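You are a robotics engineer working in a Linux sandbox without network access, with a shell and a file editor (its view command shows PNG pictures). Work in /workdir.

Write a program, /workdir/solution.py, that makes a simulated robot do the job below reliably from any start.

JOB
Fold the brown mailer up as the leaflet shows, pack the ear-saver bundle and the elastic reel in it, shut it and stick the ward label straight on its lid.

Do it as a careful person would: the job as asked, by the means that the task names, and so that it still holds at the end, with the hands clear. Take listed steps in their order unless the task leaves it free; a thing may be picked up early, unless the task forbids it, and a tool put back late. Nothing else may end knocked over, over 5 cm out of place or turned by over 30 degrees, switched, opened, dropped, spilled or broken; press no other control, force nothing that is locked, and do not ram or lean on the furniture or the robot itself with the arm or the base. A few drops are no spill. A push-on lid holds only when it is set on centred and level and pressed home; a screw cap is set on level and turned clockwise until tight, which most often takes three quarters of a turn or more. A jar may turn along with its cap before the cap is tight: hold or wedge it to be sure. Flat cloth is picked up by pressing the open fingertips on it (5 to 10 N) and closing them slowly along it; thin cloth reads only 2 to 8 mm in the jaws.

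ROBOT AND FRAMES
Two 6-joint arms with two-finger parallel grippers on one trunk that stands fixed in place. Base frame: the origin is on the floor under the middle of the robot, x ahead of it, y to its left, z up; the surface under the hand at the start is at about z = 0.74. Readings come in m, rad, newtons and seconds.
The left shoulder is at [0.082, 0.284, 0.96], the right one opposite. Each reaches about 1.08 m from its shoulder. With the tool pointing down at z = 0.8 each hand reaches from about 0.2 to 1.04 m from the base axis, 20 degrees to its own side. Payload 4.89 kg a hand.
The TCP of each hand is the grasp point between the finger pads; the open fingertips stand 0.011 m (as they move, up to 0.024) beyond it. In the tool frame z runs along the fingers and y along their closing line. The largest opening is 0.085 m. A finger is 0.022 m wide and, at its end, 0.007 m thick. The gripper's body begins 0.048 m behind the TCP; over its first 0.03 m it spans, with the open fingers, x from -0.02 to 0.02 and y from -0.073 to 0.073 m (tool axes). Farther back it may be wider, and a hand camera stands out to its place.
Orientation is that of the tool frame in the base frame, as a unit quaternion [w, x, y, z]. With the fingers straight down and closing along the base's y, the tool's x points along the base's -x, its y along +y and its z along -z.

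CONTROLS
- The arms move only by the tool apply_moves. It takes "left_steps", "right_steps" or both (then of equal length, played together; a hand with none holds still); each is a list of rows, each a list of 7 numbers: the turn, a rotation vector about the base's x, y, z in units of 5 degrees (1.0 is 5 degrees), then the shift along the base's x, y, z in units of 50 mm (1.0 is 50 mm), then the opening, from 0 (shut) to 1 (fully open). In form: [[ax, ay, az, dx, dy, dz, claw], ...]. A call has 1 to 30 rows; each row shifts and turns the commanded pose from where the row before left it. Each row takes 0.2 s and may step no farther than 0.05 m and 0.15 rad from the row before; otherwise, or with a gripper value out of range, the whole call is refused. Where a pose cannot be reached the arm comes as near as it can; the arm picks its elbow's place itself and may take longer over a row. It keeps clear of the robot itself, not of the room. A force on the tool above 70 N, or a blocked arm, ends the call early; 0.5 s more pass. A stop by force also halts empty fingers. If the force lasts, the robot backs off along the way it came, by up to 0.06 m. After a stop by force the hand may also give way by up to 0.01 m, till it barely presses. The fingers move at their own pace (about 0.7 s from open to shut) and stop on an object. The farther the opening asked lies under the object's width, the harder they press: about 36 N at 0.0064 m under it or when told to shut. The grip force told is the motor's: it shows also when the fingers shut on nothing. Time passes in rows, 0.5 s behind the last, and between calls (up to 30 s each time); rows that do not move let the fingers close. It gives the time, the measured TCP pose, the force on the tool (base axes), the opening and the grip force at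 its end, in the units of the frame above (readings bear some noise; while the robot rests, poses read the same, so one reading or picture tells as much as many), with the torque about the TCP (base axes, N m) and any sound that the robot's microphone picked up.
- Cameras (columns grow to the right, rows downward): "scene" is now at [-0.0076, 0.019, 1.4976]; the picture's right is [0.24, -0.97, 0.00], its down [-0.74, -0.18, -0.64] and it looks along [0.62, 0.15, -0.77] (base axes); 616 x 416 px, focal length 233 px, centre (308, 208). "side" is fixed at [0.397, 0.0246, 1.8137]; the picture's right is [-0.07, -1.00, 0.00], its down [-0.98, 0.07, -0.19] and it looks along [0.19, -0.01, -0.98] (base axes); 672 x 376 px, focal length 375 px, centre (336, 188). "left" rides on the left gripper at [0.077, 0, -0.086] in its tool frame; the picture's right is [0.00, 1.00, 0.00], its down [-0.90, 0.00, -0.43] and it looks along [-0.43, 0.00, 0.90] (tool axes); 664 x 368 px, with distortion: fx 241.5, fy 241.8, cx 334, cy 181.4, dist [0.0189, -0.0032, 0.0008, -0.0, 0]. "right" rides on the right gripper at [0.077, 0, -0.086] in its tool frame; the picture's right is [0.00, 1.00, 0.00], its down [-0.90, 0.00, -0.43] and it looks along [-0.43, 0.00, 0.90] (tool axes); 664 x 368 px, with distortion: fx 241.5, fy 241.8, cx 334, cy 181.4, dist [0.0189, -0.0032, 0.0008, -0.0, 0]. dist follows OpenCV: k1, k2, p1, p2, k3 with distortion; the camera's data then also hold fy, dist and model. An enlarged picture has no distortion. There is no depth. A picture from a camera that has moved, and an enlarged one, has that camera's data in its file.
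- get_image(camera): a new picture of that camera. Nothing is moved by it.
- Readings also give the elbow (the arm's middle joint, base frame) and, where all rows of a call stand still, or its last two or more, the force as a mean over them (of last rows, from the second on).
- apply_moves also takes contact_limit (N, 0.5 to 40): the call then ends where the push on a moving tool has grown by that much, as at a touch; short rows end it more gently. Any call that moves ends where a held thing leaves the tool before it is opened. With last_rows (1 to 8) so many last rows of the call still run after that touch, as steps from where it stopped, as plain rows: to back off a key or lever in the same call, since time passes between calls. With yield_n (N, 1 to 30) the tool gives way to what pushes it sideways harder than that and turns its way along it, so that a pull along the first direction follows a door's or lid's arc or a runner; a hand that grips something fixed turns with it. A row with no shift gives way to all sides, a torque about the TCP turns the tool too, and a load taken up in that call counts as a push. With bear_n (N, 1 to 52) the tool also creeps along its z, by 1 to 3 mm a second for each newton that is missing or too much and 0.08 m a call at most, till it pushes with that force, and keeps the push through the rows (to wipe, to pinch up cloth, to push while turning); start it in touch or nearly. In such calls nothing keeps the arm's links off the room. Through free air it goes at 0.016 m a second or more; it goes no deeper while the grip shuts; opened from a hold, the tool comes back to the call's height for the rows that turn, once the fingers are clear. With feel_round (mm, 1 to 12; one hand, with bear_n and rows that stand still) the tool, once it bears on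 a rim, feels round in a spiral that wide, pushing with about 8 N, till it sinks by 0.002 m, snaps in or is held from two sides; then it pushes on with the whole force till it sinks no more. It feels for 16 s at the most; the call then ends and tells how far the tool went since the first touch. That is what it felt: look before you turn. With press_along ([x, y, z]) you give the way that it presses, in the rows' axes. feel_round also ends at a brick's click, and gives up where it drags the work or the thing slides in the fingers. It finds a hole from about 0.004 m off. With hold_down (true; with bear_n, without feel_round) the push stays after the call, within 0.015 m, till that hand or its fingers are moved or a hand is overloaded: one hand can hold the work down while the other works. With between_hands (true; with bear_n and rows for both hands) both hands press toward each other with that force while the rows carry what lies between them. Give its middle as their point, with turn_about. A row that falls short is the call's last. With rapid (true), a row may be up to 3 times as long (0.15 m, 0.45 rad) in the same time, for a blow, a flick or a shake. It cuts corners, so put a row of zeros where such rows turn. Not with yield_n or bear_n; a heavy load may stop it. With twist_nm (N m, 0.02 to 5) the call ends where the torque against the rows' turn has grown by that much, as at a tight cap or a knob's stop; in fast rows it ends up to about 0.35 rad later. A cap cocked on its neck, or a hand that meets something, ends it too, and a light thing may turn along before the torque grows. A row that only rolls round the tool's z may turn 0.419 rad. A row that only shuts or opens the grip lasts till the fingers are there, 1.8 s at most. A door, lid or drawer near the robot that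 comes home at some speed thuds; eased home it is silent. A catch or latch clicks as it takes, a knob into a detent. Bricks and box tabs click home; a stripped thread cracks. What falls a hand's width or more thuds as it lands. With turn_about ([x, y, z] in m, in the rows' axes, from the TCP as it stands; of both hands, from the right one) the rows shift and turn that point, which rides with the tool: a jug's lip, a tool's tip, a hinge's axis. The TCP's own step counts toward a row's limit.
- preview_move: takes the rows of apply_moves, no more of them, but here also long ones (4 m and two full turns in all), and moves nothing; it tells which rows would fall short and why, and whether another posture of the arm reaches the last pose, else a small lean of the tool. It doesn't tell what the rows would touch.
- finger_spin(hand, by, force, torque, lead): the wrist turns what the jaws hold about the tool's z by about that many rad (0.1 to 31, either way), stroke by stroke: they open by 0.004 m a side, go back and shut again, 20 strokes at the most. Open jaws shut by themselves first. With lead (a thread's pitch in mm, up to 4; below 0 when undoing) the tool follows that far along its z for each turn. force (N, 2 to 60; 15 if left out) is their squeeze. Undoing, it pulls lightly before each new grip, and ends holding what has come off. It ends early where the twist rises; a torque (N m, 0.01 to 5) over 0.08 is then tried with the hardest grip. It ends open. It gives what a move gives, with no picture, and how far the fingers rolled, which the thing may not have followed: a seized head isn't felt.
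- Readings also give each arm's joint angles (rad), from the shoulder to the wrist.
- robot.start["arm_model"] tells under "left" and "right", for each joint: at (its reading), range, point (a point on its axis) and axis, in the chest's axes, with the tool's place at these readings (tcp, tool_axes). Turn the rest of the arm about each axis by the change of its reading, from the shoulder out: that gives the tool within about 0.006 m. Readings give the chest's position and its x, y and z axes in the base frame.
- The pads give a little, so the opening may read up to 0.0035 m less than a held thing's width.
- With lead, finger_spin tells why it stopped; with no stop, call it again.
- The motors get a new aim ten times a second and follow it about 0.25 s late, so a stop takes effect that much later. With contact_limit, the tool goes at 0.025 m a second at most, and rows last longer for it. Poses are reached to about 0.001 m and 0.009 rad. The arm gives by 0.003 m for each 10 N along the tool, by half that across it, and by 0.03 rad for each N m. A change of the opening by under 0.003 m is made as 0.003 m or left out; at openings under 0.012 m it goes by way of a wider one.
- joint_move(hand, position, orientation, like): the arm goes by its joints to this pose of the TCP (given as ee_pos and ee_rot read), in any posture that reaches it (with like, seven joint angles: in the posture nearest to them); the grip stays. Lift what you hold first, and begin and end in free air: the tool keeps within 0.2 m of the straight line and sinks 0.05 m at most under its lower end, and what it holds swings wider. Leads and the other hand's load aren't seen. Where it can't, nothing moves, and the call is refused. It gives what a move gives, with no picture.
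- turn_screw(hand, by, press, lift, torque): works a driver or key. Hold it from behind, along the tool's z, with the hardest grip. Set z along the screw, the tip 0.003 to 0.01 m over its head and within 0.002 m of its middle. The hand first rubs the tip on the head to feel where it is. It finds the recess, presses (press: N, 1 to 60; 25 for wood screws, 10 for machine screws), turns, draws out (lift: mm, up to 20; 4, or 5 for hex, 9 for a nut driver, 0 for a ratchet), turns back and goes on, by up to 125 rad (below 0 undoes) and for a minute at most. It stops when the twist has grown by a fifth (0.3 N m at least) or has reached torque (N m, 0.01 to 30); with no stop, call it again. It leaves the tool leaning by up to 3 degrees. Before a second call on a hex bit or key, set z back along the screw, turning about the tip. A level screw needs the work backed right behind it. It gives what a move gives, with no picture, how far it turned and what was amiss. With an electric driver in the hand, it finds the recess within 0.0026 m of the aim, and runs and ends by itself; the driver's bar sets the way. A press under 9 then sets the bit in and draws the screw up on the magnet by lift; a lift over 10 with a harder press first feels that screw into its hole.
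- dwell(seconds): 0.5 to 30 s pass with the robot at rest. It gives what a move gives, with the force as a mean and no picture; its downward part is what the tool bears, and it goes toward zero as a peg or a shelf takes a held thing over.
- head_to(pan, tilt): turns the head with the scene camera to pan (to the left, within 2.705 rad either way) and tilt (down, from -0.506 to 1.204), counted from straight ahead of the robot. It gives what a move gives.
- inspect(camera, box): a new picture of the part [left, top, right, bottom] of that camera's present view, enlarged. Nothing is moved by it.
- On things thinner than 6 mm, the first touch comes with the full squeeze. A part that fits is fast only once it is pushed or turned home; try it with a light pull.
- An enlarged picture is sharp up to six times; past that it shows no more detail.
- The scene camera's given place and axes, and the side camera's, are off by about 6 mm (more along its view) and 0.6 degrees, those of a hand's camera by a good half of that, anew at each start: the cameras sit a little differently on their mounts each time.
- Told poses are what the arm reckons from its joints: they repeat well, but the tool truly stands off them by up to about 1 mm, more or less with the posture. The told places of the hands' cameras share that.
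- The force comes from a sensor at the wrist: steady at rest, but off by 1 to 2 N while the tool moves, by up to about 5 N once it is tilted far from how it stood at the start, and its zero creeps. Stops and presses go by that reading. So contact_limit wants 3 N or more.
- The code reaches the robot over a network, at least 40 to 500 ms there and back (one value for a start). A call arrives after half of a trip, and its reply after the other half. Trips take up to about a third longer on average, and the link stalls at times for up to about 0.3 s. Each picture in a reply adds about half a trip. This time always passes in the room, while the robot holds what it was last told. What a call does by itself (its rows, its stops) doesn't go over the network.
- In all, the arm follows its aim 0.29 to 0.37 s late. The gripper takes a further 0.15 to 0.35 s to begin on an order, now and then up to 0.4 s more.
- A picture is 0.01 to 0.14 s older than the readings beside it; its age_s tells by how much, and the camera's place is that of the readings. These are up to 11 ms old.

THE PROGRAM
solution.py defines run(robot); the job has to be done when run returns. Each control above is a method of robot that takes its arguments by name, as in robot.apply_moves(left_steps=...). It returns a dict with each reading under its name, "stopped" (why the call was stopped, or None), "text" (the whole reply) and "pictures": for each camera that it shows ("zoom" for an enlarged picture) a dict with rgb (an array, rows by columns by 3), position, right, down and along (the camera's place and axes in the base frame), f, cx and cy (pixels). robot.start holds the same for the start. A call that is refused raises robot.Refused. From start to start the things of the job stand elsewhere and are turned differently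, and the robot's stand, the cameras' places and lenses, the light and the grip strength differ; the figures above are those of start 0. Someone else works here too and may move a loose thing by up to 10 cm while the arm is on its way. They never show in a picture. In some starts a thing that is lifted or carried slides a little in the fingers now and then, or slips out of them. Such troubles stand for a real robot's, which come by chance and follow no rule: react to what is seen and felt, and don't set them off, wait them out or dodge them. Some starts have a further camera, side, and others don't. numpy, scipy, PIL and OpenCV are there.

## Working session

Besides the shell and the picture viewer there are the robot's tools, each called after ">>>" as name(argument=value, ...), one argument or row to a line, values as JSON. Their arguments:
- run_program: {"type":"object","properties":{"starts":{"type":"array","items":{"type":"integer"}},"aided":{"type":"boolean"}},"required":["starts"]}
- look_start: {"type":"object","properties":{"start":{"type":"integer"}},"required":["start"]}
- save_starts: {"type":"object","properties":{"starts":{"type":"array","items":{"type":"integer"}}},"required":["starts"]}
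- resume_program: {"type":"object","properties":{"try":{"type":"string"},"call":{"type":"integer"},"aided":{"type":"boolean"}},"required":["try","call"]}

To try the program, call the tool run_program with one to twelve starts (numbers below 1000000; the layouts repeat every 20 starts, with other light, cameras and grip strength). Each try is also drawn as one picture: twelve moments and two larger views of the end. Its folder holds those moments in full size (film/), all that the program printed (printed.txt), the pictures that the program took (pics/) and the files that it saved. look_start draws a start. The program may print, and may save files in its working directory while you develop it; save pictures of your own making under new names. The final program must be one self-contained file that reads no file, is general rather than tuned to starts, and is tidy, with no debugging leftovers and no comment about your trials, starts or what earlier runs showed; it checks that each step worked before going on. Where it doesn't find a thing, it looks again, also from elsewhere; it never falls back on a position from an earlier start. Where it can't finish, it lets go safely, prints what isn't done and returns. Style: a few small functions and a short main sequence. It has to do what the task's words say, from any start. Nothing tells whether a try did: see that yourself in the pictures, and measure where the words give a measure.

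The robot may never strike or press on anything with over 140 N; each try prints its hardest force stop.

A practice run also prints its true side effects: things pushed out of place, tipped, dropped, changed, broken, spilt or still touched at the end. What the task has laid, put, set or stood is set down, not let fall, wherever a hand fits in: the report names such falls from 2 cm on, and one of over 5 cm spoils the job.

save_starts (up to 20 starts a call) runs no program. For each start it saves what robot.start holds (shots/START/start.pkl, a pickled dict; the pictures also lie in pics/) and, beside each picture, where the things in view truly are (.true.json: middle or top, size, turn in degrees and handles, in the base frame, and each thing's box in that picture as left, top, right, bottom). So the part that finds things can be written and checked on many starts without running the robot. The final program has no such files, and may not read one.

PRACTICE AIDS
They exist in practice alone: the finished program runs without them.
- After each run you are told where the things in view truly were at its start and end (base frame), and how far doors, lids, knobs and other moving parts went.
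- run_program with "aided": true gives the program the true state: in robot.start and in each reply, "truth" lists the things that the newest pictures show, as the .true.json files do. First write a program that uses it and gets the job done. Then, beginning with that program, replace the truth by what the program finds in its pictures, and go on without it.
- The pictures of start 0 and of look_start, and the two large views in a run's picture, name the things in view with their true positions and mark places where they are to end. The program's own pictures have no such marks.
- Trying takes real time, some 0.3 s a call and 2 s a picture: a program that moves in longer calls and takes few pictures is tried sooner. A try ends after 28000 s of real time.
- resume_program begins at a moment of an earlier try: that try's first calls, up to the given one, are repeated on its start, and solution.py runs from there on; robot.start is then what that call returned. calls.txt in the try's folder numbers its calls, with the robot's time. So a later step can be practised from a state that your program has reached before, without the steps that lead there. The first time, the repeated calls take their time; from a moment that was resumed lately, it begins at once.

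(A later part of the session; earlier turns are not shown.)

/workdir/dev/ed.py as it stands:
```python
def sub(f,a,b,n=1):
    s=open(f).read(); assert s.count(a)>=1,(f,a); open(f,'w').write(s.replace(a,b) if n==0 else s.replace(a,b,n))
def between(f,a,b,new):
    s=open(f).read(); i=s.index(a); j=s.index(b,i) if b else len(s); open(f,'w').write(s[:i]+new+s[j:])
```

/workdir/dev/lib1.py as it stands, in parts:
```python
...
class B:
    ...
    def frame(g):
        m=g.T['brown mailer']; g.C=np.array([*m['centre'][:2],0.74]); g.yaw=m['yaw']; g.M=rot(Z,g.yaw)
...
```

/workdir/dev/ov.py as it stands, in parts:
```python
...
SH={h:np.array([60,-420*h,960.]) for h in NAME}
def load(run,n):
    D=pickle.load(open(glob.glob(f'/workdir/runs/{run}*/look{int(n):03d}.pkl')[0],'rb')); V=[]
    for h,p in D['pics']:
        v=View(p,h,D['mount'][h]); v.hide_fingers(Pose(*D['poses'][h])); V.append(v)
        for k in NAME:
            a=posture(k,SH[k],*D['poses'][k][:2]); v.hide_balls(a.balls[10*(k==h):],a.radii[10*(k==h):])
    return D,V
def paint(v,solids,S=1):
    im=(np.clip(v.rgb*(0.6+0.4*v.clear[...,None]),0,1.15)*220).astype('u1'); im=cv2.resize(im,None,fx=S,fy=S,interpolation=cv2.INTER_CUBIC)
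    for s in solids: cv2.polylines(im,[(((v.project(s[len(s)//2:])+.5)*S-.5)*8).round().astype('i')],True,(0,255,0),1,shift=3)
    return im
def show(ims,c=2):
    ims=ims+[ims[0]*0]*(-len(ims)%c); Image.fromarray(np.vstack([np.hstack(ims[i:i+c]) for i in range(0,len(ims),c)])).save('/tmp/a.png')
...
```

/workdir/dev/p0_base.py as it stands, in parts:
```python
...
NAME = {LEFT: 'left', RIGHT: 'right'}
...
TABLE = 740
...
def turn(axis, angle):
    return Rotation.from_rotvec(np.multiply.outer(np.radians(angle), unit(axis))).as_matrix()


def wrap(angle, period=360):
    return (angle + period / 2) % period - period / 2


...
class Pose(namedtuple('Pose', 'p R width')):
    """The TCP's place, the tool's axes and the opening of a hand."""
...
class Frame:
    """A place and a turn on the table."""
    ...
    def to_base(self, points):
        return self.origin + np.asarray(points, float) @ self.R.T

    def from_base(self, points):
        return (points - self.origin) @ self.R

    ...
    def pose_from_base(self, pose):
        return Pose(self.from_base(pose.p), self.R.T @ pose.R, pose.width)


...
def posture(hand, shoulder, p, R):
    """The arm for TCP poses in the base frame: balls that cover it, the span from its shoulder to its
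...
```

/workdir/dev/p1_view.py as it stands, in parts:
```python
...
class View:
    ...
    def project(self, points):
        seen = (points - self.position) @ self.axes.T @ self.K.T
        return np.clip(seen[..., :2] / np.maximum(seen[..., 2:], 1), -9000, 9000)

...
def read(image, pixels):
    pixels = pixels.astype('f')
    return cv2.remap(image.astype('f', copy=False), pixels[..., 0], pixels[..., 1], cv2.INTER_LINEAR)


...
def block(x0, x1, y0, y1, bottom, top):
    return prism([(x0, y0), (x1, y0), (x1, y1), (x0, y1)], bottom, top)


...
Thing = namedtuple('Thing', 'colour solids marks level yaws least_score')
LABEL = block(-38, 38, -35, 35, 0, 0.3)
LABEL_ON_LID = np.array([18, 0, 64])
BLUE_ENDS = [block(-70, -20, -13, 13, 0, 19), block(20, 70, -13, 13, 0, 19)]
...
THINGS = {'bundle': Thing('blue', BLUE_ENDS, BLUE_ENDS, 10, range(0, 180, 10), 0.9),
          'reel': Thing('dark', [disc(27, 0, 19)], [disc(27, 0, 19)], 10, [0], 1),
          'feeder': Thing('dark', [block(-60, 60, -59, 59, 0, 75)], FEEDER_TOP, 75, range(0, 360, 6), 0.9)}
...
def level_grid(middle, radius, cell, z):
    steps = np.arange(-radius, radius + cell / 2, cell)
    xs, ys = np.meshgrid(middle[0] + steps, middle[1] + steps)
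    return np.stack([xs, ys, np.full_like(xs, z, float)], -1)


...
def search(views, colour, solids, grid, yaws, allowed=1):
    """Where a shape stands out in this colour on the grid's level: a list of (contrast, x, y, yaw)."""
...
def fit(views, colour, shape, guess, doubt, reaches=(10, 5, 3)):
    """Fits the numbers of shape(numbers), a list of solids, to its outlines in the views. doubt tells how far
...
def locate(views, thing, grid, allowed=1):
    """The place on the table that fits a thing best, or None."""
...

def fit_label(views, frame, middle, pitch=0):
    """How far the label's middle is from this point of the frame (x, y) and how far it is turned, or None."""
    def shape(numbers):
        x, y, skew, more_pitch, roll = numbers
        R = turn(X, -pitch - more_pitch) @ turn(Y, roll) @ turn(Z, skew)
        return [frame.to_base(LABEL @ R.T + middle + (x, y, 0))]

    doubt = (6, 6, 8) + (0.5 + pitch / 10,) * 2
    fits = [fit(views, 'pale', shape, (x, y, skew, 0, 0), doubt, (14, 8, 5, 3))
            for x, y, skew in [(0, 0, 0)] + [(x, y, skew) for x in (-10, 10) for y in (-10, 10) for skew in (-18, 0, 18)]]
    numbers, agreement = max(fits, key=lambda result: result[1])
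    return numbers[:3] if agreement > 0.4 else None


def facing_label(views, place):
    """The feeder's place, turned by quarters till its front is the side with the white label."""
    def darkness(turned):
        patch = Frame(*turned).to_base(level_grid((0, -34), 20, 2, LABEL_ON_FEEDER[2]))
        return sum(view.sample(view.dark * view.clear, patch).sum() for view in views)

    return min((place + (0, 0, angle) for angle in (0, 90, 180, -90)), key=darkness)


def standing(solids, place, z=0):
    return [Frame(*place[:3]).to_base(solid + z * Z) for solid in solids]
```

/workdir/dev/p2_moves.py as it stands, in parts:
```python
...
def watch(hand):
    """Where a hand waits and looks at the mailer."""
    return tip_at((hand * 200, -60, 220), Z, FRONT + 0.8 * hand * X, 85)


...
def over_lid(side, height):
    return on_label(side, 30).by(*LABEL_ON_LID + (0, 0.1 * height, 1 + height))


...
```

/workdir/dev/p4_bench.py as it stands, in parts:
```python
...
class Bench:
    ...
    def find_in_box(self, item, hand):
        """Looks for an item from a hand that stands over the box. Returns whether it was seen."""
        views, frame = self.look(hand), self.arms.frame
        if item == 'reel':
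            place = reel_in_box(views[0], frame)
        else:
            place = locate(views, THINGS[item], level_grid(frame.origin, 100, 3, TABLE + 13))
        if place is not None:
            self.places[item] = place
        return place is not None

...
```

```bash
cd /workdir/dev; cat p5_job.py w.py; cat off.py; cat lq
```

```text
# ---------------------------------------------------------------- the job

def fold_walls(bench):
    """Stands the front and the back wall up."""
    arms = bench.arms
    hand = bench.make_room(wall_moves, (RIGHT, LEFT))
    bench.calibrate()
    for _ in range(4):
        fold_front(arms, hand)
        bench.folds.update(front=65, back=28)
        bench.measure([hand], 'front', 'back')
        if bench.folds['front'] > 45 and bench.folds['back'] > 18:
            break
    else:
        raise Failed('the front wall did not come up')
    for _ in range(3):
        fold_back(arms, -hand)
        bench.folds.update({'back': 90, ('back ear', LEFT): -35, ('back ear', RIGHT): -35})
        bench.measure(NAME, 'front', 'back', 'lid')
        if bench.folds['back'] > 76:
            return
    raise Failed('the back wall does not stay up')


def fold_sides(bench):
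    """Folds the ears in and rolls both side walls over them."""
    arms = bench.arms
    first = bench.make_room(side_moves, (LEFT, RIGHT))
    bench.measure(NAME, 'front', 'back')
    pinch_front(arms, -first)
    bench.folds['front'] = 90
    for hand in (first, -first):
        bench.measure([hand], 'back')
        fold_ears(arms, hand)
        clicks = arms.clicks
        raise_side(arms, hand, 45 if hand == first else 30)
        roll_side(arms, hand)
        if arms.clicks == clicks:
            raise Failed(f'the {NAME[hand]} side wall did not click home')
        bench.folds.update({(panel, hand): 90 for panel in ('front ear', 'back ear', 'outer wall', 'wall top', 'inner wall')})
        if hand == first:
            take_over(arms, hand)
    withdraw(arms, -first)
    unpinch(arms, first)
    bench.folds.update(back=90)
    bench.measure(NAME, 'lid', 'tuck')


def ways_to_peel(bench):
    """The hands and corners with which the label can be peeled off, or the best try."""
    def leeway(hand, side):
        rehearsal = Rehearsal(bench.arms.shoulder, {hand: before_feeder(side)}, lambda arms: peel_label(arms, hand, side))
        return rehearsal.leeway(bench.room, bench.places['feeder'], ['feeder'])[0]

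    ways = {(hand, side): leeway(hand, side) for hand in NAME for side in (RIGHT, LEFT)}
    return [way for way in ways if ways[way] >= min(10, max(ways.values()))]


def pack(bench):
    """Brings the box to where it can be packed, shut and labelled, and lays the items in it."""
    arms = bench.arms
    for item in ITEMS:
        bench.room.put(item, standing([disc(85, 0, 19)], bench.places[item]))
    packer = LEFT if bench.in_frame(bench.places['bundle'])[0] < 0 else RIGHT
    bench.closer, bench.peel, _ = bench.make_room(closing_moves, [(h, way, packer) for h in NAME for way in ways_to_peel(bench)])
    for item in ITEMS:
        bench.room.put(item, standing(THINGS[item].solids, bench.places[item]))
    for item in ITEMS:
        pack_item(bench, item, packer)


def carry_to_box(bench, hand, item):
    """Brings an item over the open box from the side, over the lid's top only if the lid is in the way."""
    over = packing_pose(item, hand, PACKED[item]).above(100).by(y=-12)
    beside, near = (over.by(x=hand * x, y=-37 - over.tip[1]) for x in (250, 120))
    way = np.linspace(bench.arms.aim(hand).tip, beside.tip, 30)
    height = 260 if (np.abs(way[:, :2] - (0, 70)) < (245, 100)).all(1).any() else 110
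    bench.travel({hand: beside}, height, lambda arms: arms.fly(hand, [near, over]))
    bench.arms.fly(hand, [near, over], 30)


def pack_item(bench, item, hand):
    """Lays an item at its place in the box, clear of where the wings and the tuck flap will go."""
    arms = bench.arms
    for _ in range(5):
        place = bench.in_frame(bench.places[item])
        if (np.abs(place[:2]) < (100, 55)).all():
            take_in_box(arms, hand, item, place)
        else:
            hand = bench.pick(item)
            carry_to_box(bench, hand, item)
        pose = packing_pose(item, hand, PACKED[item])
        if bench.holds(hand, item):
            set_down(arms, hand, pose)
        arms.fly(hand, [pose.above(110, 85).by(y=-15)])
        seen = bench.find_in_box(item, hand)
        withdraw(arms, hand)
        if not seen:
            bench.seek(item)
        bench.watch()
        bench.measure(NAME)
        off = bench.in_frame(bench.places[item]) - PACKED[item]
        if (np.abs([*off[:2], wrap(off[2], 180)]) <= PLAY[item]).all():
            bench.room.things.pop(item, None)
            return
    raise Failed(f'the {item} is not at its place in the box')


def shut(bench):
    """Folds wings and tuck flap and shuts the lid with them inside."""
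    arms, hand = bench.arms, bench.closer
    fold_wings(arms, hand)
    bench.folds.update({('wing', h): 103 for h in NAME})
    fold_tuck(arms, hand)
    bench.folds.update(tuck=110, lid=4)
    bench.measure([-hand], 'lid', 'tuck')
    shut_lid(arms, hand)
    press_lid_home(arms, hand)
    bench.folds.update(tuck=90, lid=90)
    bench.measure(NAME, 'lid')
    if bench.folds['lid'] < 85:
        raise Failed('the lid does not stay shut')


def fetch_label(bench):
    """Peels the label off its feeder and holds it over the lid."""
    arms, (hand, side), box = bench.arms, bench.peel, bench.arms.frame
    for _ in range(4):
        arms.frame = Frame(*bench.places['feeder'])
        bench.travel({hand: before_feeder(side)}, 200, lambda a: peel_label(a, hand, side), ['feeder'])
        views = bench.look(hand)
        if not bench.find('feeder', views, arms.frame.place, 250):
            raise Failed('the label feeder is not to be seen')
        if (np.abs(bench.in_frame(bench.places['feeder'])[:2]) < 10).all():
            break
    arms.frame = Frame(*bench.places['feeder'])
    off = fit_label(views, arms.frame, LABEL_ON_FEEDER)
    if off is None:
        raise Failed('there is no label on the feeder')
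    arms.frame = Frame(*arms.frame.to_base((*off[:2], 0))[:2], arms.frame.yaw + off[2])
    peel_label(arms, hand, side)
    arms.frame = box
    bench.travel({hand: over_lid(side, 55), -hand: watch(-hand)}, 170)


def stick_label(bench):
    """Sticks the label straight on the lid."""
    arms, (hand, side) = bench.arms, bench.peel
    for _ in range(3):
        fetch_label(bench)
        bench.measure([-hand])
        arms.travel({-hand: over_label(-hand)}, 180)
        off = fit_label(bench.look(-hand), arms.frame, LABEL_ON_LID + (0, 2, 48), 37)
        if off is not None:
            break
        withdraw(arms, -hand)
    else:
        raise Failed('the label does not come off the feeder')
    lay_label(arms, hand, side, off)
    press_label(arms, -hand)
    views = bench.look(-hand)
    withdraw(arms, -hand)
    bench.measure(NAME, 'lid')
    off = fit_label(views, arms.frame, LABEL_ON_LID)
    if off is None or abs(off[2]) > 5:
        raise Failed('the label does not lie straight on the lid')


def let_go(arms):
    """Opens both hands a little and lifts them clear."""
    for hand in NAME:
        arms.settle(hand)
        pose = arms.aim(hand)
        pose = pose.by(width=min(85, pose.width + 20))
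        try:
            arms.fly(hand, [pose, pose, Pose(pose.p - 50 * pose.R[:, 2], pose.R, pose.width).above(240)], 20)
        except (Failed, arms.robot.Refused):
            print(f'The {NAME[hand]} hand could not be lifted clear.')


STAGES = [('finding the things', Bench.survey), ('folding front and back wall', fold_walls),
          ('folding the side walls', fold_sides), ('packing', pack), ('shutting the lid', shut),
          ('sticking the label on', stick_label)]


def run(robot):
    bench = Bench(Arms(robot))
    for number, (_, stage) in enumerate(STAGES):
        try:
            stage(bench)
        except (Failed, robot.Refused) as trouble:
            let_go(bench.arms)
            print(f'Stopped: {trouble}. Not done:', ', '.join(name for name, _ in STAGES[number:]) + '.')
            return
    print('The mailer is folded, packed, shut and labelled.')


# ======== dev wrapper: logs, truth, checkpoints
import os,glob,pickle,time,traceback,inspect as _insp
from PIL import Image as _Im
START=int(os.getcwd().split('start')[-1].split('_')[0]); LOG=open('log.txt','w'); TR={}; SEEN=set(); NCALL=[0]; BENCH=[]
def P(*a): print(*a,file=LOG,flush=True)
def V(v,d=0): return '['+' '.join(f'%.{d}f'%x for x in v)+']'
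TN={'bundle':'ear-saver bundle','reel':'elastic reel','feeder':'ward label','mailer':'brown mailer'}
def tplace(n):
    t=TR.get(TN[n])
    if not(t and TN[n] in SEEN): return None
    p=np.array([t['centre'][0]*1e3,t['centre'][1]*1e3,t['yaw']])
    if n=='feeder': p[:2]=Frame(*p).to_base((0,47.5,0))[:2]
    return p
def angles(): return ' '.join(f"{''.join(x[0] for x in k.split())}={TR[k]['now']:.0f}" for k in sorted(SEEN) if 'now' in TR[k] and abs(TR[k]['now'])>1.5 and not 86<TR[k]['now']<95)
def terr(n,pl,fr):
    t=tplace(n)
    if t is None: return ''
    e=np.array(pl)-t; return 'err'+V([*(np.r_[e[:2],0]@fr.R)[:2],wrap(e[2],{'bundle':180,'reel':1e-3}.get(n,360))],1)+(f" tilt{TR[TN[n]]['tilt']}" if TR[TN[n]]['tilt'] else '')
class Proxy:
    def __init__(s,r): s.r=r; s.start=r.start; s.Refused=r.Refused
    def __getattr__(s,k):
        f=getattr(s.r,k)
        def g(**kw):
            NCALL[0]+=1; r=f(**kw)
            if k=='get_image':
                for t in r.get('truth') or []: n=t['name'].replace('brown mailer ',''); TR[n]=t; SEEN.add(n)
            else:
                SEEN.clear()
                if r.get('stopped') and 'by as much as' not in r['stopped']: P(f'  #{NCALL[0]} STOP',r['stopped'][8:75])
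                for l in r['text'].splitlines():
                    if 'heard' in l: P(f'  #{NCALL[0]}',l[:60])
            return r
        return g
def hook(owner,name,after):
    f=getattr(owner,name) if owner else globals()[name]
    def g(*a,**k):
        r=f(*a,**k)
        if not isinstance(a[0],Rehearsal): after(r,*a,**k)
        return r
    setattr(owner,name,g) if owner else globals().__setitem__(name,g)
def peek(tag,arms):
    if not AIDED[0]: return
    arms.robot.get_image(camera='side' if 'side' in CAMS else 'scene'); P(f' #{NCALL[0]} {tag}',angles(),terr('mailer',arms.frame.place,arms.frame))
AIDED=[False]; CAMS=[]
def _keep(r,b,*hands): pickle.dump(dict(frame=b.arms.frame.place,folds=dict(b.folds),mount=b.mount_errors,poses={h:tuple(b.arms.measured(h)) for h in NAME},pics=[(v.hand,v.picture) for v in r],truth={k:TR[k] for k in SEEN}),open(f'look{NCALL[0]:03d}.pkl','wb'))
_vi=View.__init__
def _vinit(s,picture,*a): _vi(s,picture,*a); s.picture=picture
View.__init__=_vinit
hook(Bench,'look',_keep)
hook(Bench,'measure',lambda r,b,h,*c:P(f'#{NCALL[0]} meas',V(b.arms.frame.place),'q%.2f'%r,terr('mailer',b.arms.frame.place,b.arms.frame),V([b.folds[k] for k in c]) if c else '',angles() if c else ''))
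hook(Bench,'calibrate',lambda r,b:P(f'#{NCALL[0]} cal',terr('mailer',b.arms.frame.place,b.arms.frame)))
hook(Bench,'find',lambda r,b,n,*a:P(f'#{NCALL[0]} find',n,V(b.in_frame(b.places[n]))+terr(n,b.places[n],b.arms.frame) if r else 'NOT SEEN'))
TERMS=['sup','tip']+[h+t for h in 'LR' for t in('far','near','roll','self','room','arm')]
def _room(o,b,mv,*a):
    r=Rehearsal(b.arms.shoulder,{h:watch(h) for h in NAME},lambda a:mv(a,o)); sp=r.spares(b.room,b.arms.frame.place)
    P(f'#{NCALL[0]} room',V(b.arms.frame.place),o,','.join(t+'%.0f'%s.min() for t,s in zip(TERMS,sp) if s.size and s.min()<15))
hook(Bench,'find_in_box',lambda r,b,n,*a:P(f'#{NCALL[0]} inbox',n,V(b.in_frame(b.places[n]))+terr(n,b.places[n],b.arms.frame) if r else 'NOT SEEN'))
hook(Bench,'make_room',_room)
hook(Bench,'carry',lambda r,b,h,i,s:P(f'#{NCALL[0]} carried',i,V(s)))
hook(Bench,'drag_to',lambda r,b,g:P(f'#{NCALL[0]}  drag',V(g),'' if np.allclose(g,b.arms.frame.place) else 'NOTE card'))
hook(None,'fit_label',lambda r,v,f,*a:P(f'#{NCALL[0]} label',r if r is None else V(r,1)))
PEEK=['fold_ears','roll_side','fold_wings','shut_lid']
for _n in PEEK: hook(None,_n,lambda r,arms,*a,_n=_n:peek(_n,arms))
def run(robot):
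    AIDED[0]='truth' in robot.start; CAMS[:]=robot.start.get('pictures') or ['scene']; px=Proxy(robot); b=Bench(Arms(px)); i0=0; t0=time.time()
    if robot.start['time']>0:
        for f in sorted(glob.glob(f'/workdir/runs/*start{START}*/ck_*.pkl')):
            d=pickle.load(open(f,'rb'))
            if abs(d['time']-robot.start['time'])<0.051 and np.allclose(d['pos'],robot.start['left_ee_pos']+robot.start['right_ee_pos'],atol=3e-4): D=d
        b.__dict__.update(D['bench']); b.room=Room.__new__(Room); b.room.__dict__.update(D['room']); b.arms.frame=Frame(*D['frame']); b.arms.aims={h:Pose(*p) for h,p in D['aims'].items()}
        NCALL[0]=D['n']; i0=D['i']+1; CAMS[:]=D['cams']
    for i,(name,f) in list(enumerate(STAGES))[i0:]:
        try: f(b)
        except Exception as e:
            P(f'#{NCALL[0]} FAIL',repr(e)[:160],'@',' '.join(x.name for x in traceback.extract_tb(e.__traceback__)[1:] if x.name!='g'),'' if isinstance(e,Failed) else traceback.extract_tb(e.__traceback__)[-1].lineno)
            peek('end',b.arms); let_go(b.arms); break
        b.arms.wait(0.5); r=b.arms.reply
        pickle.dump(dict(i=i,n=NCALL[0],time=r['time'],pos=r['left_ee_pos']+r['right_ee_pos'],bench={k:v for k,v in b.__dict__.items() if k not in('arms','room')},room=b.room.__dict__,frame=b.arms.frame.place,aims={h:tuple(p) for h,p in b.arms.aims.items()},cams=list(CAMS)),open(f'ck_{i}.pkl','wb'))
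        P(f'== {i} call {NCALL[0]} t={r["time"]:.0f} wall={time.time()-t0:.0f}')
        if i==globals().get('STOP'): break
"""offline bench from a run's checkpoint + look"""
exec(open('/workdir/dev/ov.py').read().split("if __name__")[0])
for f in('p4_bench','p5_job'): exec(open(f'/workdir/dev/{f}.py').read())
np.set_printoptions(precision=0,suppress=True,linewidth=200)
TERMS=['sup','tip']+[h+t for h in 'LR' for t in('far','near','roll','self','room','arm')]
class Fake(Arms):
    def __init__(s,poses,frame): s.shoulder=SH; s.frame=Frame(*frame); s.aims={h:Pose(*p) for h,p in poses.items()}; s.clicks=0; s.trace=[]
    def measured(s,h): return s.aims[h]
    def play(s,paths,**o):
        for row in zip(*paths.values()): s.aims.update(zip(paths,row)); s.trace.append(dict(s.aims))
def bench_at(run,ck,look):
    d=glob.glob(f'/workdir/runs/{run}*')[0]; D=pickle.load(open(f'{d}/ck_{ck}.pkl','rb')); L,V=load(run,look)
    b=Bench(Fake(L['poses'],L['frame'])); b.__dict__.update(D['bench']); b.room=Room.__new__(Room); b.room.__dict__.update(D['room']); b.folds=L['folds']; return b
def report(trace):
    P={h:posture(h,SH[h],np.array([t[h].p for t in trace]),np.array([t[h].R for t in trace])) for h in NAME}
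    for h in NAME:
        a=P[h]; print(NAME[h],'span',a.span[::3],'\n roll',a.roll[::3],'\n self',gap_between(a.balls[:,:13],a.radii[:13],a.balls[:,-9:],a.radii[-9:])[::3])
    print('arm',gap_between(P[1].balls,P[1].radii,P[-1].balls,P[-1].radii)[::3])
#!/usr/bin/env python3
import sys,glob,re,os
R='/workdir/runs/'; n=int(sys.argv[1]) if len(sys.argv)>1 else max(int(d[:3]) for d in os.listdir(R) if d[:3].isdigit())
for d in sorted(glob.glob(R+'%03d_*'%n)):
    out=[]; dr=0
    for l in open(d+'/log.txt'):
        L=l; l=' '.join(l.split()); e=re.search(r'err\[(\S+) (\S+) (\S+)\]',l); q=re.search(r' q(\d\.\d+)',l)
        big=e and (max(abs(float(e[1])),abs(float(e[2])))>4.5 or abs(float(e[3]))>2.5) and out
        if '  drag ' in L: out.append('d'); continue
        if l.startswith('=='): out.append('|%s:%s'%(l.split()[1],l.split()[3])); last=l; continue
        if 'heard' in l: out.append('c%d'%l.count('click') if 'click' in l else l); continue
        if 'left the tool' in l: continue
        if ' room ' in l: out.append(l.split('room',1)[1].replace(', ',',')); continue
        if re.search('FAIL|STOP|NOT SEEN|carried|label|end |NOTE',l) or (any(o[0]=='|' for o in out) and (big or (q and float(q[1])<0.5))): out.append('\n  '+l[:230])
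    print(os.path.basename(d),*out)
```

```bash
cd /workdir/dev; cat ov.py; cat ed.py; grep -n "inbox\|label" ../runs/053_start6[123]/log.txt ../runs/053_start6[58]/log.txt ../runs/053_start71/log.txt | cut -c1-140
```

```text
"""overlay: python ov.py run_start:look[:k=v,...] ...  (draws model with the truth or given folds)"""
for f in('p0_base','p1_view','p2_moves','p3_plan'): exec(open(f'/workdir/dev/{f}.py').read())
import pickle,sys,glob
from PIL import Image
SH={h:np.array([60,-420*h,960.]) for h in NAME}
def load(run,n):
    D=pickle.load(open(glob.glob(f'/workdir/runs/{run}*/look{int(n):03d}.pkl')[0],'rb')); V=[]
    for h,p in D['pics']:
        v=View(p,h,D['mount'][h]); v.hide_fingers(Pose(*D['poses'][h])); V.append(v)
        for k in NAME:
            a=posture(k,SH[k],*D['poses'][k][:2]); v.hide_balls(a.balls[10*(k==h):],a.radii[10*(k==h):])
    return D,V
def paint(v,solids,S=1):
    im=(np.clip(v.rgb*(0.6+0.4*v.clear[...,None]),0,1.15)*220).astype('u1'); im=cv2.resize(im,None,fx=S,fy=S,interpolation=cv2.INTER_CUBIC)
    for s in solids: cv2.polylines(im,[(((v.project(s[len(s)//2:])+.5)*S-.5)*8).round().astype('i')],True,(0,255,0),1,shift=3)
    return im
def show(ims,c=2):
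    ims=ims+[ims[0]*0]*(-len(ims)%c); Image.fromarray(np.vstack([np.hstack(ims[i:i+c]) for i in range(0,len(ims),c)])).save('/tmp/a.png')
if __name__=='__main__':
    ims=[]
    for a in sys.argv[1:]:
        run,n,*r=a.split(':',2); D,V=load(run,n); folds={**D['folds'],**(eval(r[0]) if r else {})}
        ims+=[paint(v,standing(mailer(folds),D['frame'])) for v in V]
    show(ims)
def sub(f,a,b,n=1):
    s=open(f).read(); assert s.count(a)>=1,(f,a); open(f,'w').write(s.replace(a,b) if n==0 else s.replace(a,b,n))
def between(f,a,b,new):
    s=open(f).read(); i=s.index(a); j=s.index(b,i) if b else len(s); open(f,'w').write(s[:i]+new+s[j:])
../runs/053_start61/log.txt:32:#166 inbox bundle [0 -26 -180]err[1.7 -0.6 -0.1]
../runs/053_start61/log.txt:36:#184 inbox reel [1 20 0]err[1.0 1.3 0.0]
../runs/053_start61/log.txt:46:#230 label [-0.6 4.0 -0.4]
../runs/053_start61/log.txt:48:#240 label [-1.6 -7.4 2.0]
../runs/053_start61/log.txt:50:#262 label [3.8 11.2 -3.2]
../runs/053_start62/log.txt:35:#180 inbox bundle [-2 -29 180]err[1.7 -2.0 -0.1]
../runs/053_start62/log.txt:39:#198 inbox reel [1 19 0]err[1.7 0.8 0.0]
../runs/053_start62/log.txt:49:#244 label [-3.1 3.4 -1.7]
../runs/053_start62/log.txt:51:#254 label [0.3 2.8 -2.8]
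../runs/053_start62/log.txt:53:#276 label [2.2 1.5 0.2]
../runs/053_start63/log.txt:49:#226 inbox bundle [-90 -27 -181]err[-88.6 -0.6 -1.3]
../runs/053_start63/log.txt:51:#234 inbox bundle [-89 -26 -183]err[-88.3 1.0 -3.3]
../runs/053_start63/log.txt:53:#242 inbox bundle [-89 -33 -177]err[-86.8 -4.0 1.8]
../runs/053_start63/log.txt:55:#250 inbox bundle [-94 -27 -183]err[-88.7 0.7 -2.9]
../runs/053_start63/log.txt:57:#258 inbox bundle [1 -31 -178]err[2.6 -0.5 -0.2]
../runs/053_start63/log.txt:61:#276 inbox reel [1 20 0]err[0.8 1.2 0.0]
../runs/053_start63/log.txt:71:#323 label [-0.2 3.6 -0.3]
../runs/053_start63/log.txt:73:#335 label [-1.8 0.6 1.8]
../runs/053_start63/log.txt:75:#357 label [2.5 0.6 -0.8]
../runs/053_start65/log.txt:37:#186 inbox bundle [1 -27 -180]err[0.9 -1.3 0.4]
../runs/053_start65/log.txt:41:#204 inbox reel [0 20 0]err[-0.2 -0.9 0.0]
../runs/053_start65/log.txt:52:#252 label [-1.0 3.8 -1.0]
../runs/053_start65/log.txt:54:#262 label [1.0 2.9 0.5]
../runs/053_start65/log.txt:56:#284 label [2.4 -3.0 -2.1]
../runs/053_start68/log.txt:36:#178 inbox bundle [-2 -26 -181]err[1.0 -0.3 -0.6]
../runs/053_start68/log.txt:40:#196 inbox reel [1 20 0]err[1.5 0.8 0.0]
../runs/053_start68/log.txt:51:#244 label [3.2 4.4 1.7]
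../runs/053_start68/log.txt:53:#254 label [-5.4 2.2 1.1]
../runs/053_start68/log.txt:55:#276 label [3.4 0.6 -1.8]
../runs/053_start71/log.txt:48:#234 inbox bundle [-0 -28 -180]err[1.3 -2.1 0.5]
../runs/053_start71/log.txt:52:#252 inbox reel [1 20 0]err[0.6 -0.9 -0.0]
../runs/053_start71/log.txt:62:#299 label [-0.9 3.8 -0.7]
../runs/053_start71/log.txt:64:#311 label [0.5 2.3 -1.5]
../runs/053_start71/log.txt:66:#333 label [1.4 0.3 0.2]
```

```bash
cd /workdir/dev; cat > /tmp/v1.py <<'E'
exec(open('/workdir/dev/off.py').read())
ims=[]
for run,n in (('053_start63',226),('053_start62',180)):
    D,V=load(run,n); v=V[0]; fr=Frame(*D['frame'])
    g=level_grid(fr.origin,100,3,TABLE+13); t=THINGS['bundle']
    for c,*guess in search(V,t.colour,t.marks,g,t.yaws):
        pl,ag=fit(V,t.colour,lambda n:standing(t.solids,n),guess,(12,12,25),(10,8,6,4,3)); print(run,round(c,2),round(ag,2),fr.from_base((*pl[:2],740))[:2],pl[2]-fr.yaw)
    ims+=[paint(v,[]),np.dstack([(v.blue*v.clear*255).astype('u1')]*3)]
show(ims)
E
python /tmp/v1.py
```

```text
053_start63 0.67 0.33 [-90. -27.] -181.0476054734214
053_start63 0.57 0.41 [  1. -27.] -180.06715933544723
053_start63 0.39 0.25 [102. -30.] -182.68055085718447
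053_start62 0.75 0.18 [ 99. -31.] 177.6460077110515
053_start62 0.73 0.44 [ -2. -29.] 180.081744869315
053_start62 0.57 0.26 [-92. -31.] 183.54082549493936
```

View /tmp/a.png

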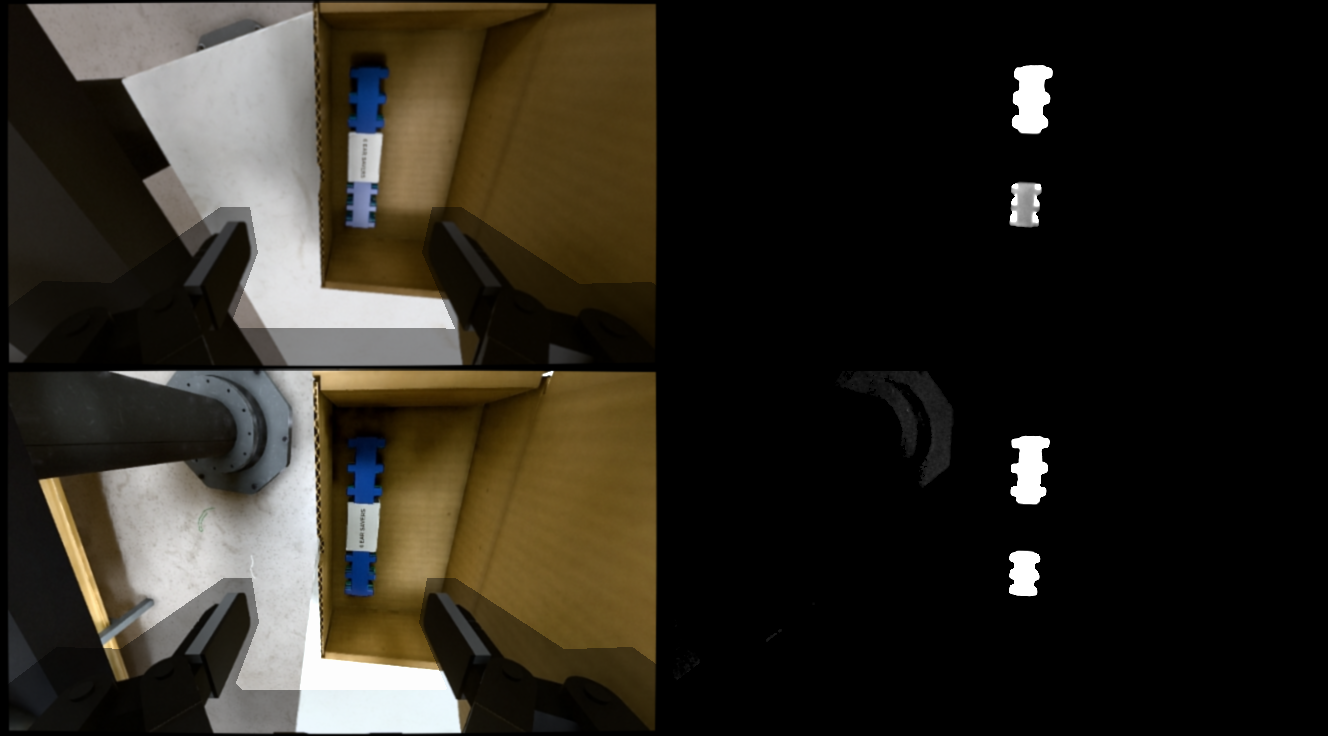

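```bash
cd /workdir/dev; python - <<'E'
exec(open('ed.py').read())
sub('p4_bench.py',"""            place = locate(views, THINGS[item], level_grid(frame.origin, 100, 3, TABLE + 13))
""","""            grid = level_grid(frame.origin, 150, 3, TABLE + 13)
            place = locate(views, THINGS[item], grid, (np.abs(frame.from_base(grid)) < 48).all(-1))
""")
E
cat > /tmp/v1.py <<'E'
exec(open('/workdir/dev/off.py').read())
for run,n in (('053_start63',226),('053_start63',234),('053_start63',242),('053_start63',250),('053_start62',180),('053_start61',166),('053_start65',186),('053_start68',178),('053_start71',234)):
    D,V=load(run,n); v=V[0]; fr=Frame(*D['frame'])
    g=level_grid(fr.origin,150,3,TABLE+13); t=THINGS['bundle']
    for c,*guess in search(V,t.colour,t.marks,g,t.yaws,(np.abs(fr.from_base(g)) < 48).all(-1)):
        pl,ag=fit(V,t.colour,lambda n:standing(t.solids,n),guess,(12,12,25),(10,8,6,4,3)); print(run,round(c,2),round(ag,2),fr.from_base((*pl[:2],740))[:2],round(pl[2]-fr.yaw))
ims=[]
for run,n in (('053_start61',240),('053_start62',254),('053_start63',335),('053_start65',262)):
    D,V=load(run,n); v=V[0]; fr=Frame(*D['frame']); mid=LABEL_ON_LID + (0, 2, 48)
    off=fit_label(V,fr,mid,37); print(run,off, D['truth'].get('ward label',{}).get('centre'))
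    R = turn(X, -37) @ turn(Z, off[2]); im=paint(v,[fr.to_base(LABEL @ R.T + mid + (*off[:2], 0))],2)
    c=(v.project(fr.to_base(mid))*2).astype(int); c=np.clip(c,(300,180),(1328-300,736-180)); ims.append(im[c[1]-180:c[1]+180,c[0]-300:c[0]+300])
show(ims)
E
python /tmp/v1.py
```

```text
053_start63 0.57 0.41 [  1. -27.] -180
053_start63 0.56 0.4 [  1. -27.] -180
053_start63 0.59 0.48 [  0. -29.] -179
053_start63 0.58 0.39 [ -4. -29.] -180
053_start62 0.72 0.44 [ -2. -29.] 180
053_start61 0.64 0.42 [  0. -26.] -180
053_start65 0.7 0.42 [  1. -27.] -179
053_start68 0.79 0.35 [ -2. -26.] -181
053_start71 0.62 0.47 [ -0. -28.] -180
053_start61 [-2. -7.  2.] [0.648, -0.201, 0.843]
053_start62 [ 0.  3. -3.] [0.529, -0.052, 0.849]
053_start63 [-2.  1.  2.] [0.431, -0.097, 0.851]
053_start65 [1. 3. 0.] [0.658, -0.147, 0.851]
```

View /tmp/a.png

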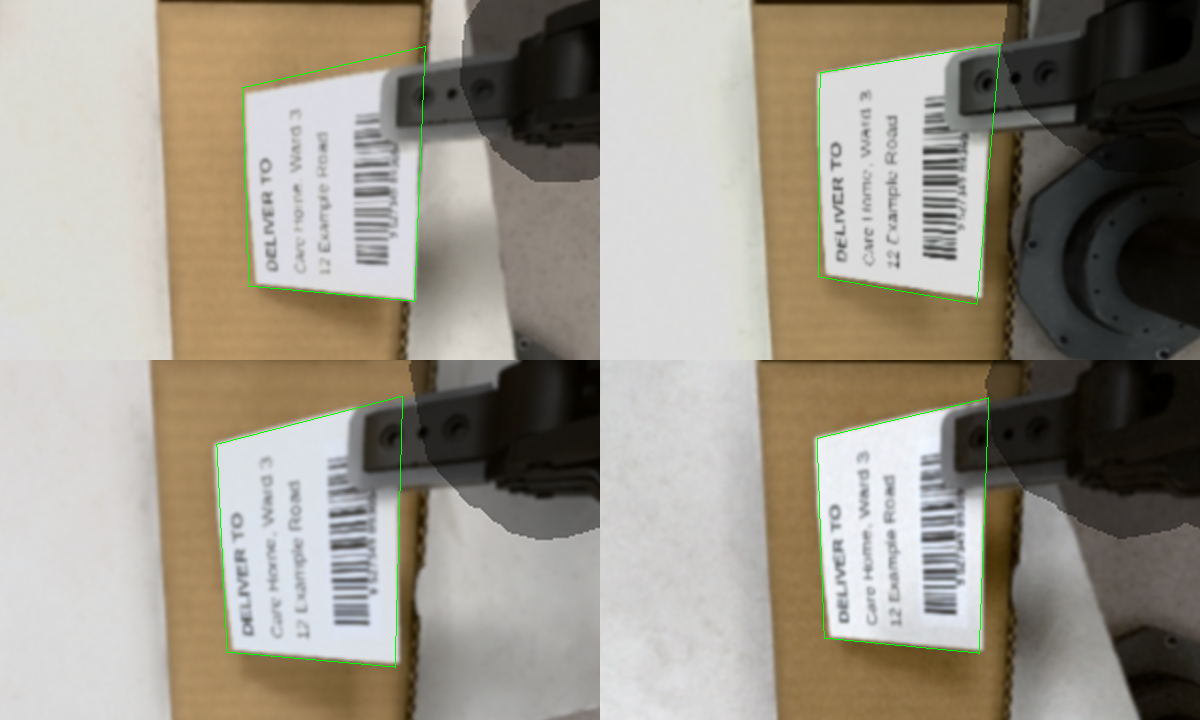

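```bash
cd /workdir/dev; python - <<'E'
exec(open('ed.py').read())
between('p1_view.py','def fit_label(','def facing_label','''def label_shape(frame, middle, pitch, numbers):
    """The label's tab and body. The tab is pitched about its hinge, and the body droops from it."""
    x, y, skew, droop, roll = numbers
    parts = LABEL_TAB, (LABEL_BODY - LABEL_HINGE) @ turn(X, droop) + LABEL_HINGE
    parts = [part @ turn(Z, -skew) + (x, y, 0) - LABEL_HINGE for part in parts]
    return [frame.to_base(part @ turn(Y, roll) @ turn(X, pitch) + LABEL_HINGE + middle) for part in parts]


def fit_label(views, frame, middle, pitch=0):
    """How far the label's middle is from this point of the frame (x, y) and how far it is turned, or None."""
    doubt = (6, 6, 8, 0.5 + pitch / 3, 0.5 + pitch / 10)
    guesses = [(0, 0, 0, droop * pitch, 0) for droop in (0.25, 0.7)]
    guesses += [(x, y, skew, 0.25 * pitch, 0) for x in (-10, 10) for y in (-10, 10) for skew in (-18, 0, 18)]
    fits = [fit(views, 'pale', lambda n: label_shape(frame, middle, pitch, n), guess, doubt, (14, 8, 5, 3)) for guess in guesses]
    numbers, agreement = max(fits, key=lambda result: result[1])
    return numbers[:3] if agreement > 0.4 else None


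''')
sub('p1_view.py',"LABEL = block(-38, 38, -35, 35, 0, 0.3)\n","LABEL_HINGE = np.array([0, -11.5, 0])\nLABEL_TAB, LABEL_BODY = block(-38, 38, -35, -11.5, 0, 0.3), block(-38, 38, -11.5, 35, 0, 0.3)\n")
sub('p5_job.py',"LABEL_ON_LID + (0, 2, 48), 37)","LABEL_ON_LID + (0, 5.5, 56), 30)")
E
cat > /tmp/v1.py <<'E'
exec(open('/workdir/dev/off.py').read())
np.set_printoptions(precision=1)
ims=[]; F=fit; R=[]
def fit(*a):
    r=F(*a); R.append(r); return r
for run,n in (('053_start61',240),('053_start62',254),('053_start63',335),('053_start65',262),('053_start68',254),('053_start71',311)):
    D,V=load(run,n); v=V[0]; fr=Frame(*D['frame']); mid=LABEL_ON_LID + (0, 5.5, 56); R.clear()
    off=fit_label(V,fr,mid,30); nn,q=max(R,key=lambda r:r[1]); t=D['truth']['ward label']; print(run,nn,round(q,2),R[0][0],round(R[0][1],2), fr.from_base(np.array(t['centre'])*1e3)-mid,round(wrap(t['yaw']-fr.yaw),1),t['tilt'])
    im=paint(v,label_shape(fr,mid,30,nn),2)
    c=(v.project(fr.to_base(mid))*2).astype(int); c=np.clip(c,(200,160),(1328-200,736-160)); ims.append(im[c[1]-160:c[1]+160,c[0]-200:c[0]+200])
show(ims,3)
for run,ns in (('053_start61',(230,259)),('053_start62',(244,273)),('053_start63',(323,354)),('053_start65',(252,281)),('053_start68',(244,273)),('053_start71',(299,330))):
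    print(run,[os.path.basename(f) for f in sorted(glob.glob(f'/workdir/runs/{run}/look*.pkl'))[-2:]] if (os:=__import__('os')) else 0)
E
python /tmp/v1.py
```

```text
053_start61 [-0.9 -6.6  2.7 14.5  1.8] 0.55 [-0.9 -6.6  2.7 14.4  1.8] 0.54 [ -1.5 -14.9 -17. ] 3.6 36
053_start62 [ 0.4  3.3 -1.7  9.8  4.7] 0.85 [ 0.4  3.3 -1.7  9.8  4.7] 0.85 [  3.6  -1.8 -11. ] 1.2 38
053_start63 [-2.1  0.5  2.2  8.2  4.1] 0.83 [-2.1  0.5  2.2  8.2  4.1] 0.83 [-0.8 -4.  -9. ] 4.2 37
053_start65 [0.8 2.9 0.7 7.8 3.8] 0.87 [0.8 2.9 0.7 7.8 3.9] 0.86 [ 2.3 -1.8 -9. ] 2.8 37
053_start68 [-5.2  2.3  0.6  9.1 -4.2] 0.88 [-5.2  2.3  0.6  9.1 -4.2] 0.88 [ -5.6  -3.2 -11. ] -1.2 38
053_start71 [ 0.5  2.7 -0.6  9.3  4.4] 0.85 [ 0.5  2.7 -0.6  9.3  4.4] 0.84 [  2.5  -1.5 -10. ] 2.1 38
053_start61 ['look259.pkl', 'look262.pkl']
053_start62 ['look273.pkl', 'look276.pkl']
053_start63 ['look354.pkl', 'look357.pkl']
053_start65 ['look281.pkl', 'look284.pkl']
053_start68 ['look273.pkl', 'look276.pkl']
053_start71 ['look330.pkl', 'look333.pkl']
```

View /tmp/a.png

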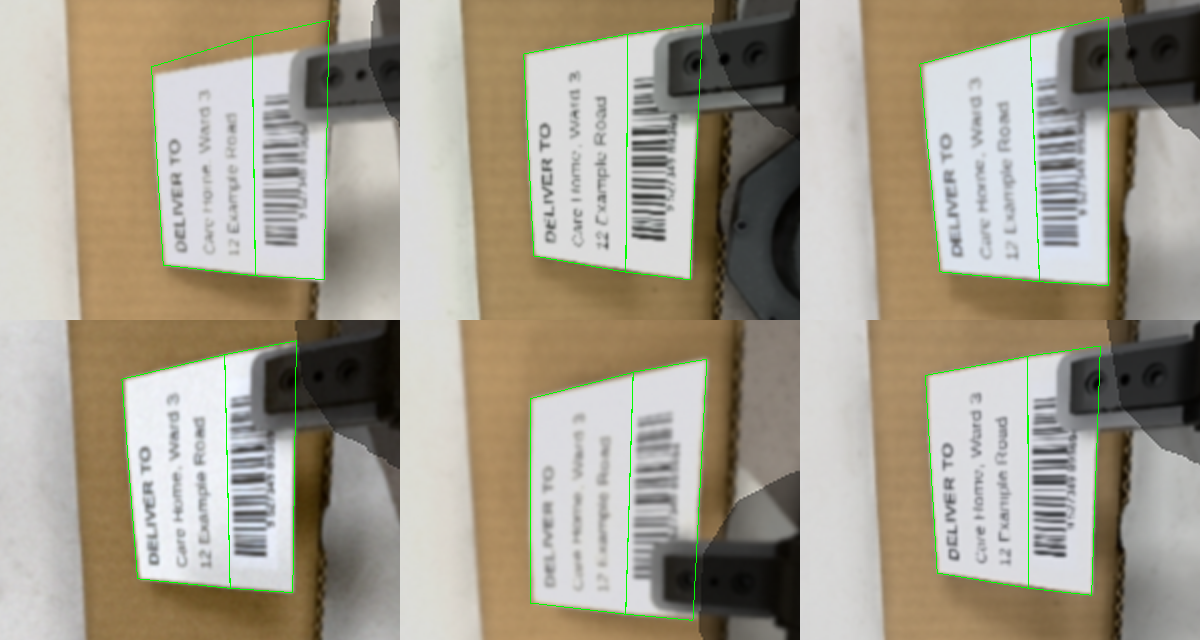

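```bash
cd /workdir/dev; cat > /tmp/v1.py <<'E'
exec(open('/workdir/dev/off.py').read())
np.set_printoptions(precision=1)
for run,n in (('053_start61',240),('053_start62',254),('053_start63',335),('053_start65',262),('053_start68',254),('053_start71',311)):
    D,V=load(run,n); fr=Frame(*D['frame']); h=-V[0].hand; p=fr.pose_from_base(Pose(*D['poses'][h]))
    s=int(np.sign(p.R[0,0])); print(run,h,s,p.p-over_lid(s,55).p,Rotation.from_matrix(p.R@over_lid(s,55).R.T).as_rotvec(degrees=True),posture(h,SH[h],*D['poses'][h][:2])[2:])
E
python /tmp/v1.py; sed -n 44,52p ../runs/053_start61/log.txt;  sed -n '228,242p' ../runs/053_start61/calls.txt | cut -c1-200
```

```text
053_start61 1 1 [ -2.1 -13.   -7.8] [2.1 0.1 1.9] (np.float64(315.9619316891423), np.float64(113.50551632506706))
053_start62 1 1 [-0.2  0.1 -0.4] [ 0.1 -0.3  0.9] (np.float64(311.39326236135753), np.float64(76.46601996039936))
053_start63 1 1 [-1.2  0.  -0. ] [-0.   0.1  0.3] (np.float64(278.14597589762207), np.float64(42.84216024377716))
053_start65 1 1 [-0.9  1.8 -0.1] [0.4 0.4 1.3] (np.float64(339.0392828769274), np.float64(98.52041772816884))
053_start68 1 -1 [-0.9 -0.6 -0.5] [-0.1  0.4  0.8] (np.float64(451.58843198328174), np.float64(-108.69477597806174))
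053_start71 1 1 [ 0.2 -0.2  0.4] [ 0.1 -0.1  0.4] (np.float64(290.75201486464954), np.float64(46.58866876062113))
== 4 call 228 t=504 wall=1808
#230 find feeder [2 4 3]err[-0.5 -4.3 1.0]
#230 label [-0.6 4.0 -0.4]
#238 meas [648 -182 300] q0.79 err[0.6 -2.9 -0.6]  
#240 label [-1.6 -7.4 2.0]
#262 meas [648 -182 301] q0.87 err[-0.5 -2.0 -0.2] [94] llw=103 rlw=103
#262 label [3.8 11.2 -3.2]
== 5 call 263 t=584 wall=2100
228 504.2 s dwell
229 507.1 s apply_moves
230 507.4 s get_image
231 511.1 s apply_moves
232 513.0 s apply_moves
233 514.9 s apply_moves
234 521.9 s apply_moves
235 523.4 s apply_moves
236 525.5 s apply_moves
237 528.7 s apply_moves
238 529.0 s get_image
239 534.1 s apply_moves
240 534.4 s get_image
241 536.7 s apply_moves
242 540.7 s apply_moves
```

```bash
cd /workdir/dev; cat > /tmp/v1.py <<'E'
exec(open('/workdir/dev/off.py').read())
np.set_printoptions(precision=1)
for run,n in (('053_start61',230),('053_start61',238),('053_start61',240),('053_start61',259)):
    D,V=load(run,n); fr=Frame(*D['frame']); print(n,fr.place)
    for h in NAME: print('  ',h,D['poses'][h][0],fr.pose_from_base(Pose(*D['poses'][h])).p-(over_lid(1,55).p if h==1 else watch(-1).p))
E
python /tmp/v1.py; cat ../runs/053_start61/printed.txt | tail -12 | cut -c1-250; ls ../runs/053_start61 | head -8
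```

```text
230 [ 910.8 -185.5  283.1]
   -1 [473.1 -51.5 970.6] [ -29.4 -336.1   -0.4]
   1 [ 802.5 -210.8  944.8] [-44.8 -76.6  68.3]
238 [ 631.5 -187.8  302.3]
   -1 [474.3 -50.8 971.2] [0.2 0.3 0.2]
   1 [ 628.5 -242.7  868.3] [-0.2  2.8 -8.2]
240 [ 647.8 -182.   300.4]
   -1 [ 634.7 -139.   929.7] [156.3  70.5 -41.3]
   1 [ 628.4 -243.   868.7] [ -2.1 -13.   -7.8]
259 [ 647.8 -182.   300.4]
   -1 [ 633.9 -137.8  929.4] [154.9  70.4 -41.6]
   1 [ 697.4 -384.7  971.8] [155.  -25.1  95.3]
calls.txt
ck_0.pkl
ck_1.pkl
ck_2.pkl
ck_3.pkl
ck_4.pkl
ck_5.pkl
film
```

```bash
cd /workdir/dev; sed -n 38,46p ../runs/053_start61/log.txt | cut -c1-150; python - <<'E'
import pickle,glob
for f in sorted(glob.glob('/workdir/runs/053_start61/look2[2-6]*.pkl')):
    D=pickle.load(open(f,'rb')); print(f[-7:],{k:(t['centre'],t['yaw']) for k,t in D['truth'].items() if k in('brown mailer','ward label') or 'feeder' in k})
E
ls ../runs/053_start61/film ../runs/053_start61/pics | tr '\n' ' ' | cut -c1-900
```

```text
== 3 call 188 t=410 wall=1381
 #205 fold_wings llw=104 rlw=172 err[-2.5 -1.5 1.6]
  #210 STOP in row 2 (left hand): the held thing left the tool; the commanded p
#213 meas [632 -187 303] q0.89 err[-1.6 -1.9 0.7] [7 110] llw=103 l=7 rlw=104 tf=110
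 #220 shut_lid llw=103 rlw=103 err[-1.6 -1.9 0.7]
#227 meas [631 -188 302] q0.87 err[-0.7 -2.6 0.3] [94] llw=103 rlw=103
== 4 call 228 t=504 wall=1808
#230 find feeder [2 4 3]err[-0.5 -4.3 1.0]
#230 label [-0.6 4.0 -0.4]
227.pkl {'ward label': ([0.874, -0.198, 0.815], -75.0), 'brown mailer': ([0.634, -0.187, 0.741], -58.0)}
230.pkl {'ward label': ([0.874, -0.198, 0.815], -75.0), 'brown mailer': ([0.634, -0.187, 0.741], -58.0), 'label feeder': ([0.92, -0.186, 0.777], -75.0)}
238.pkl {'ward label': ([0.648, -0.201, 0.843], -56.0), 'brown mailer': ([0.65, -0.18, 0.741], -59.0)}
240.pkl {'ward label': ([0.648, -0.201, 0.843], -56.0), 'brown mailer': ([0.65, -0.18, 0.741], -59.0)}
259.pkl {'ward label': ([0.668, -0.196, 0.804], -62.0), 'brown mailer': ([0.65, -0.181, 0.741], -59.0)}
262.pkl {'ward label': ([0.668, -0.196, 0.804], -62.0), 'brown mailer': ([0.65, -0.181, 0.741], -59.0)}
../runs/053_start61/film: 00_0s.png 01_24s.png 02_50s.png 03_79s.png 04_102s.png 05_133s.png 06_195s.png 07_253s.png 08_317s.png 09_396s.png 10_498s.png 11_584s.png  ../runs/053_start61/pics: 000_left.json 000_left.png 000_right.json 000_right.png 000_scene.json 000_scene.png 000_side.json 000_side.png 002_left.json 002_left.png 003_right.json 003_right.png 006_left.json 006_left.png 007_right.json 007_right.png 012_left.json 012_left.png 013_right.json 013_right.png 019_left.json 019_left.png 020_right.json 020_right.png 024_left.json 024_left.png 025_right.json 025_right.png 031_left.json 031_left.png 032_right.json 032_right.png 036_left.json 036_left.png 037_right.json 037_right.png 040_left.json 040_left.png 041_right.json 041_right.png 043_left.json 043_left.png 044_right.json 044_right.png 077_right.json 077_right.png 092_left.json 092_left.png 093_right.json 093_right.png 106_lef
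```

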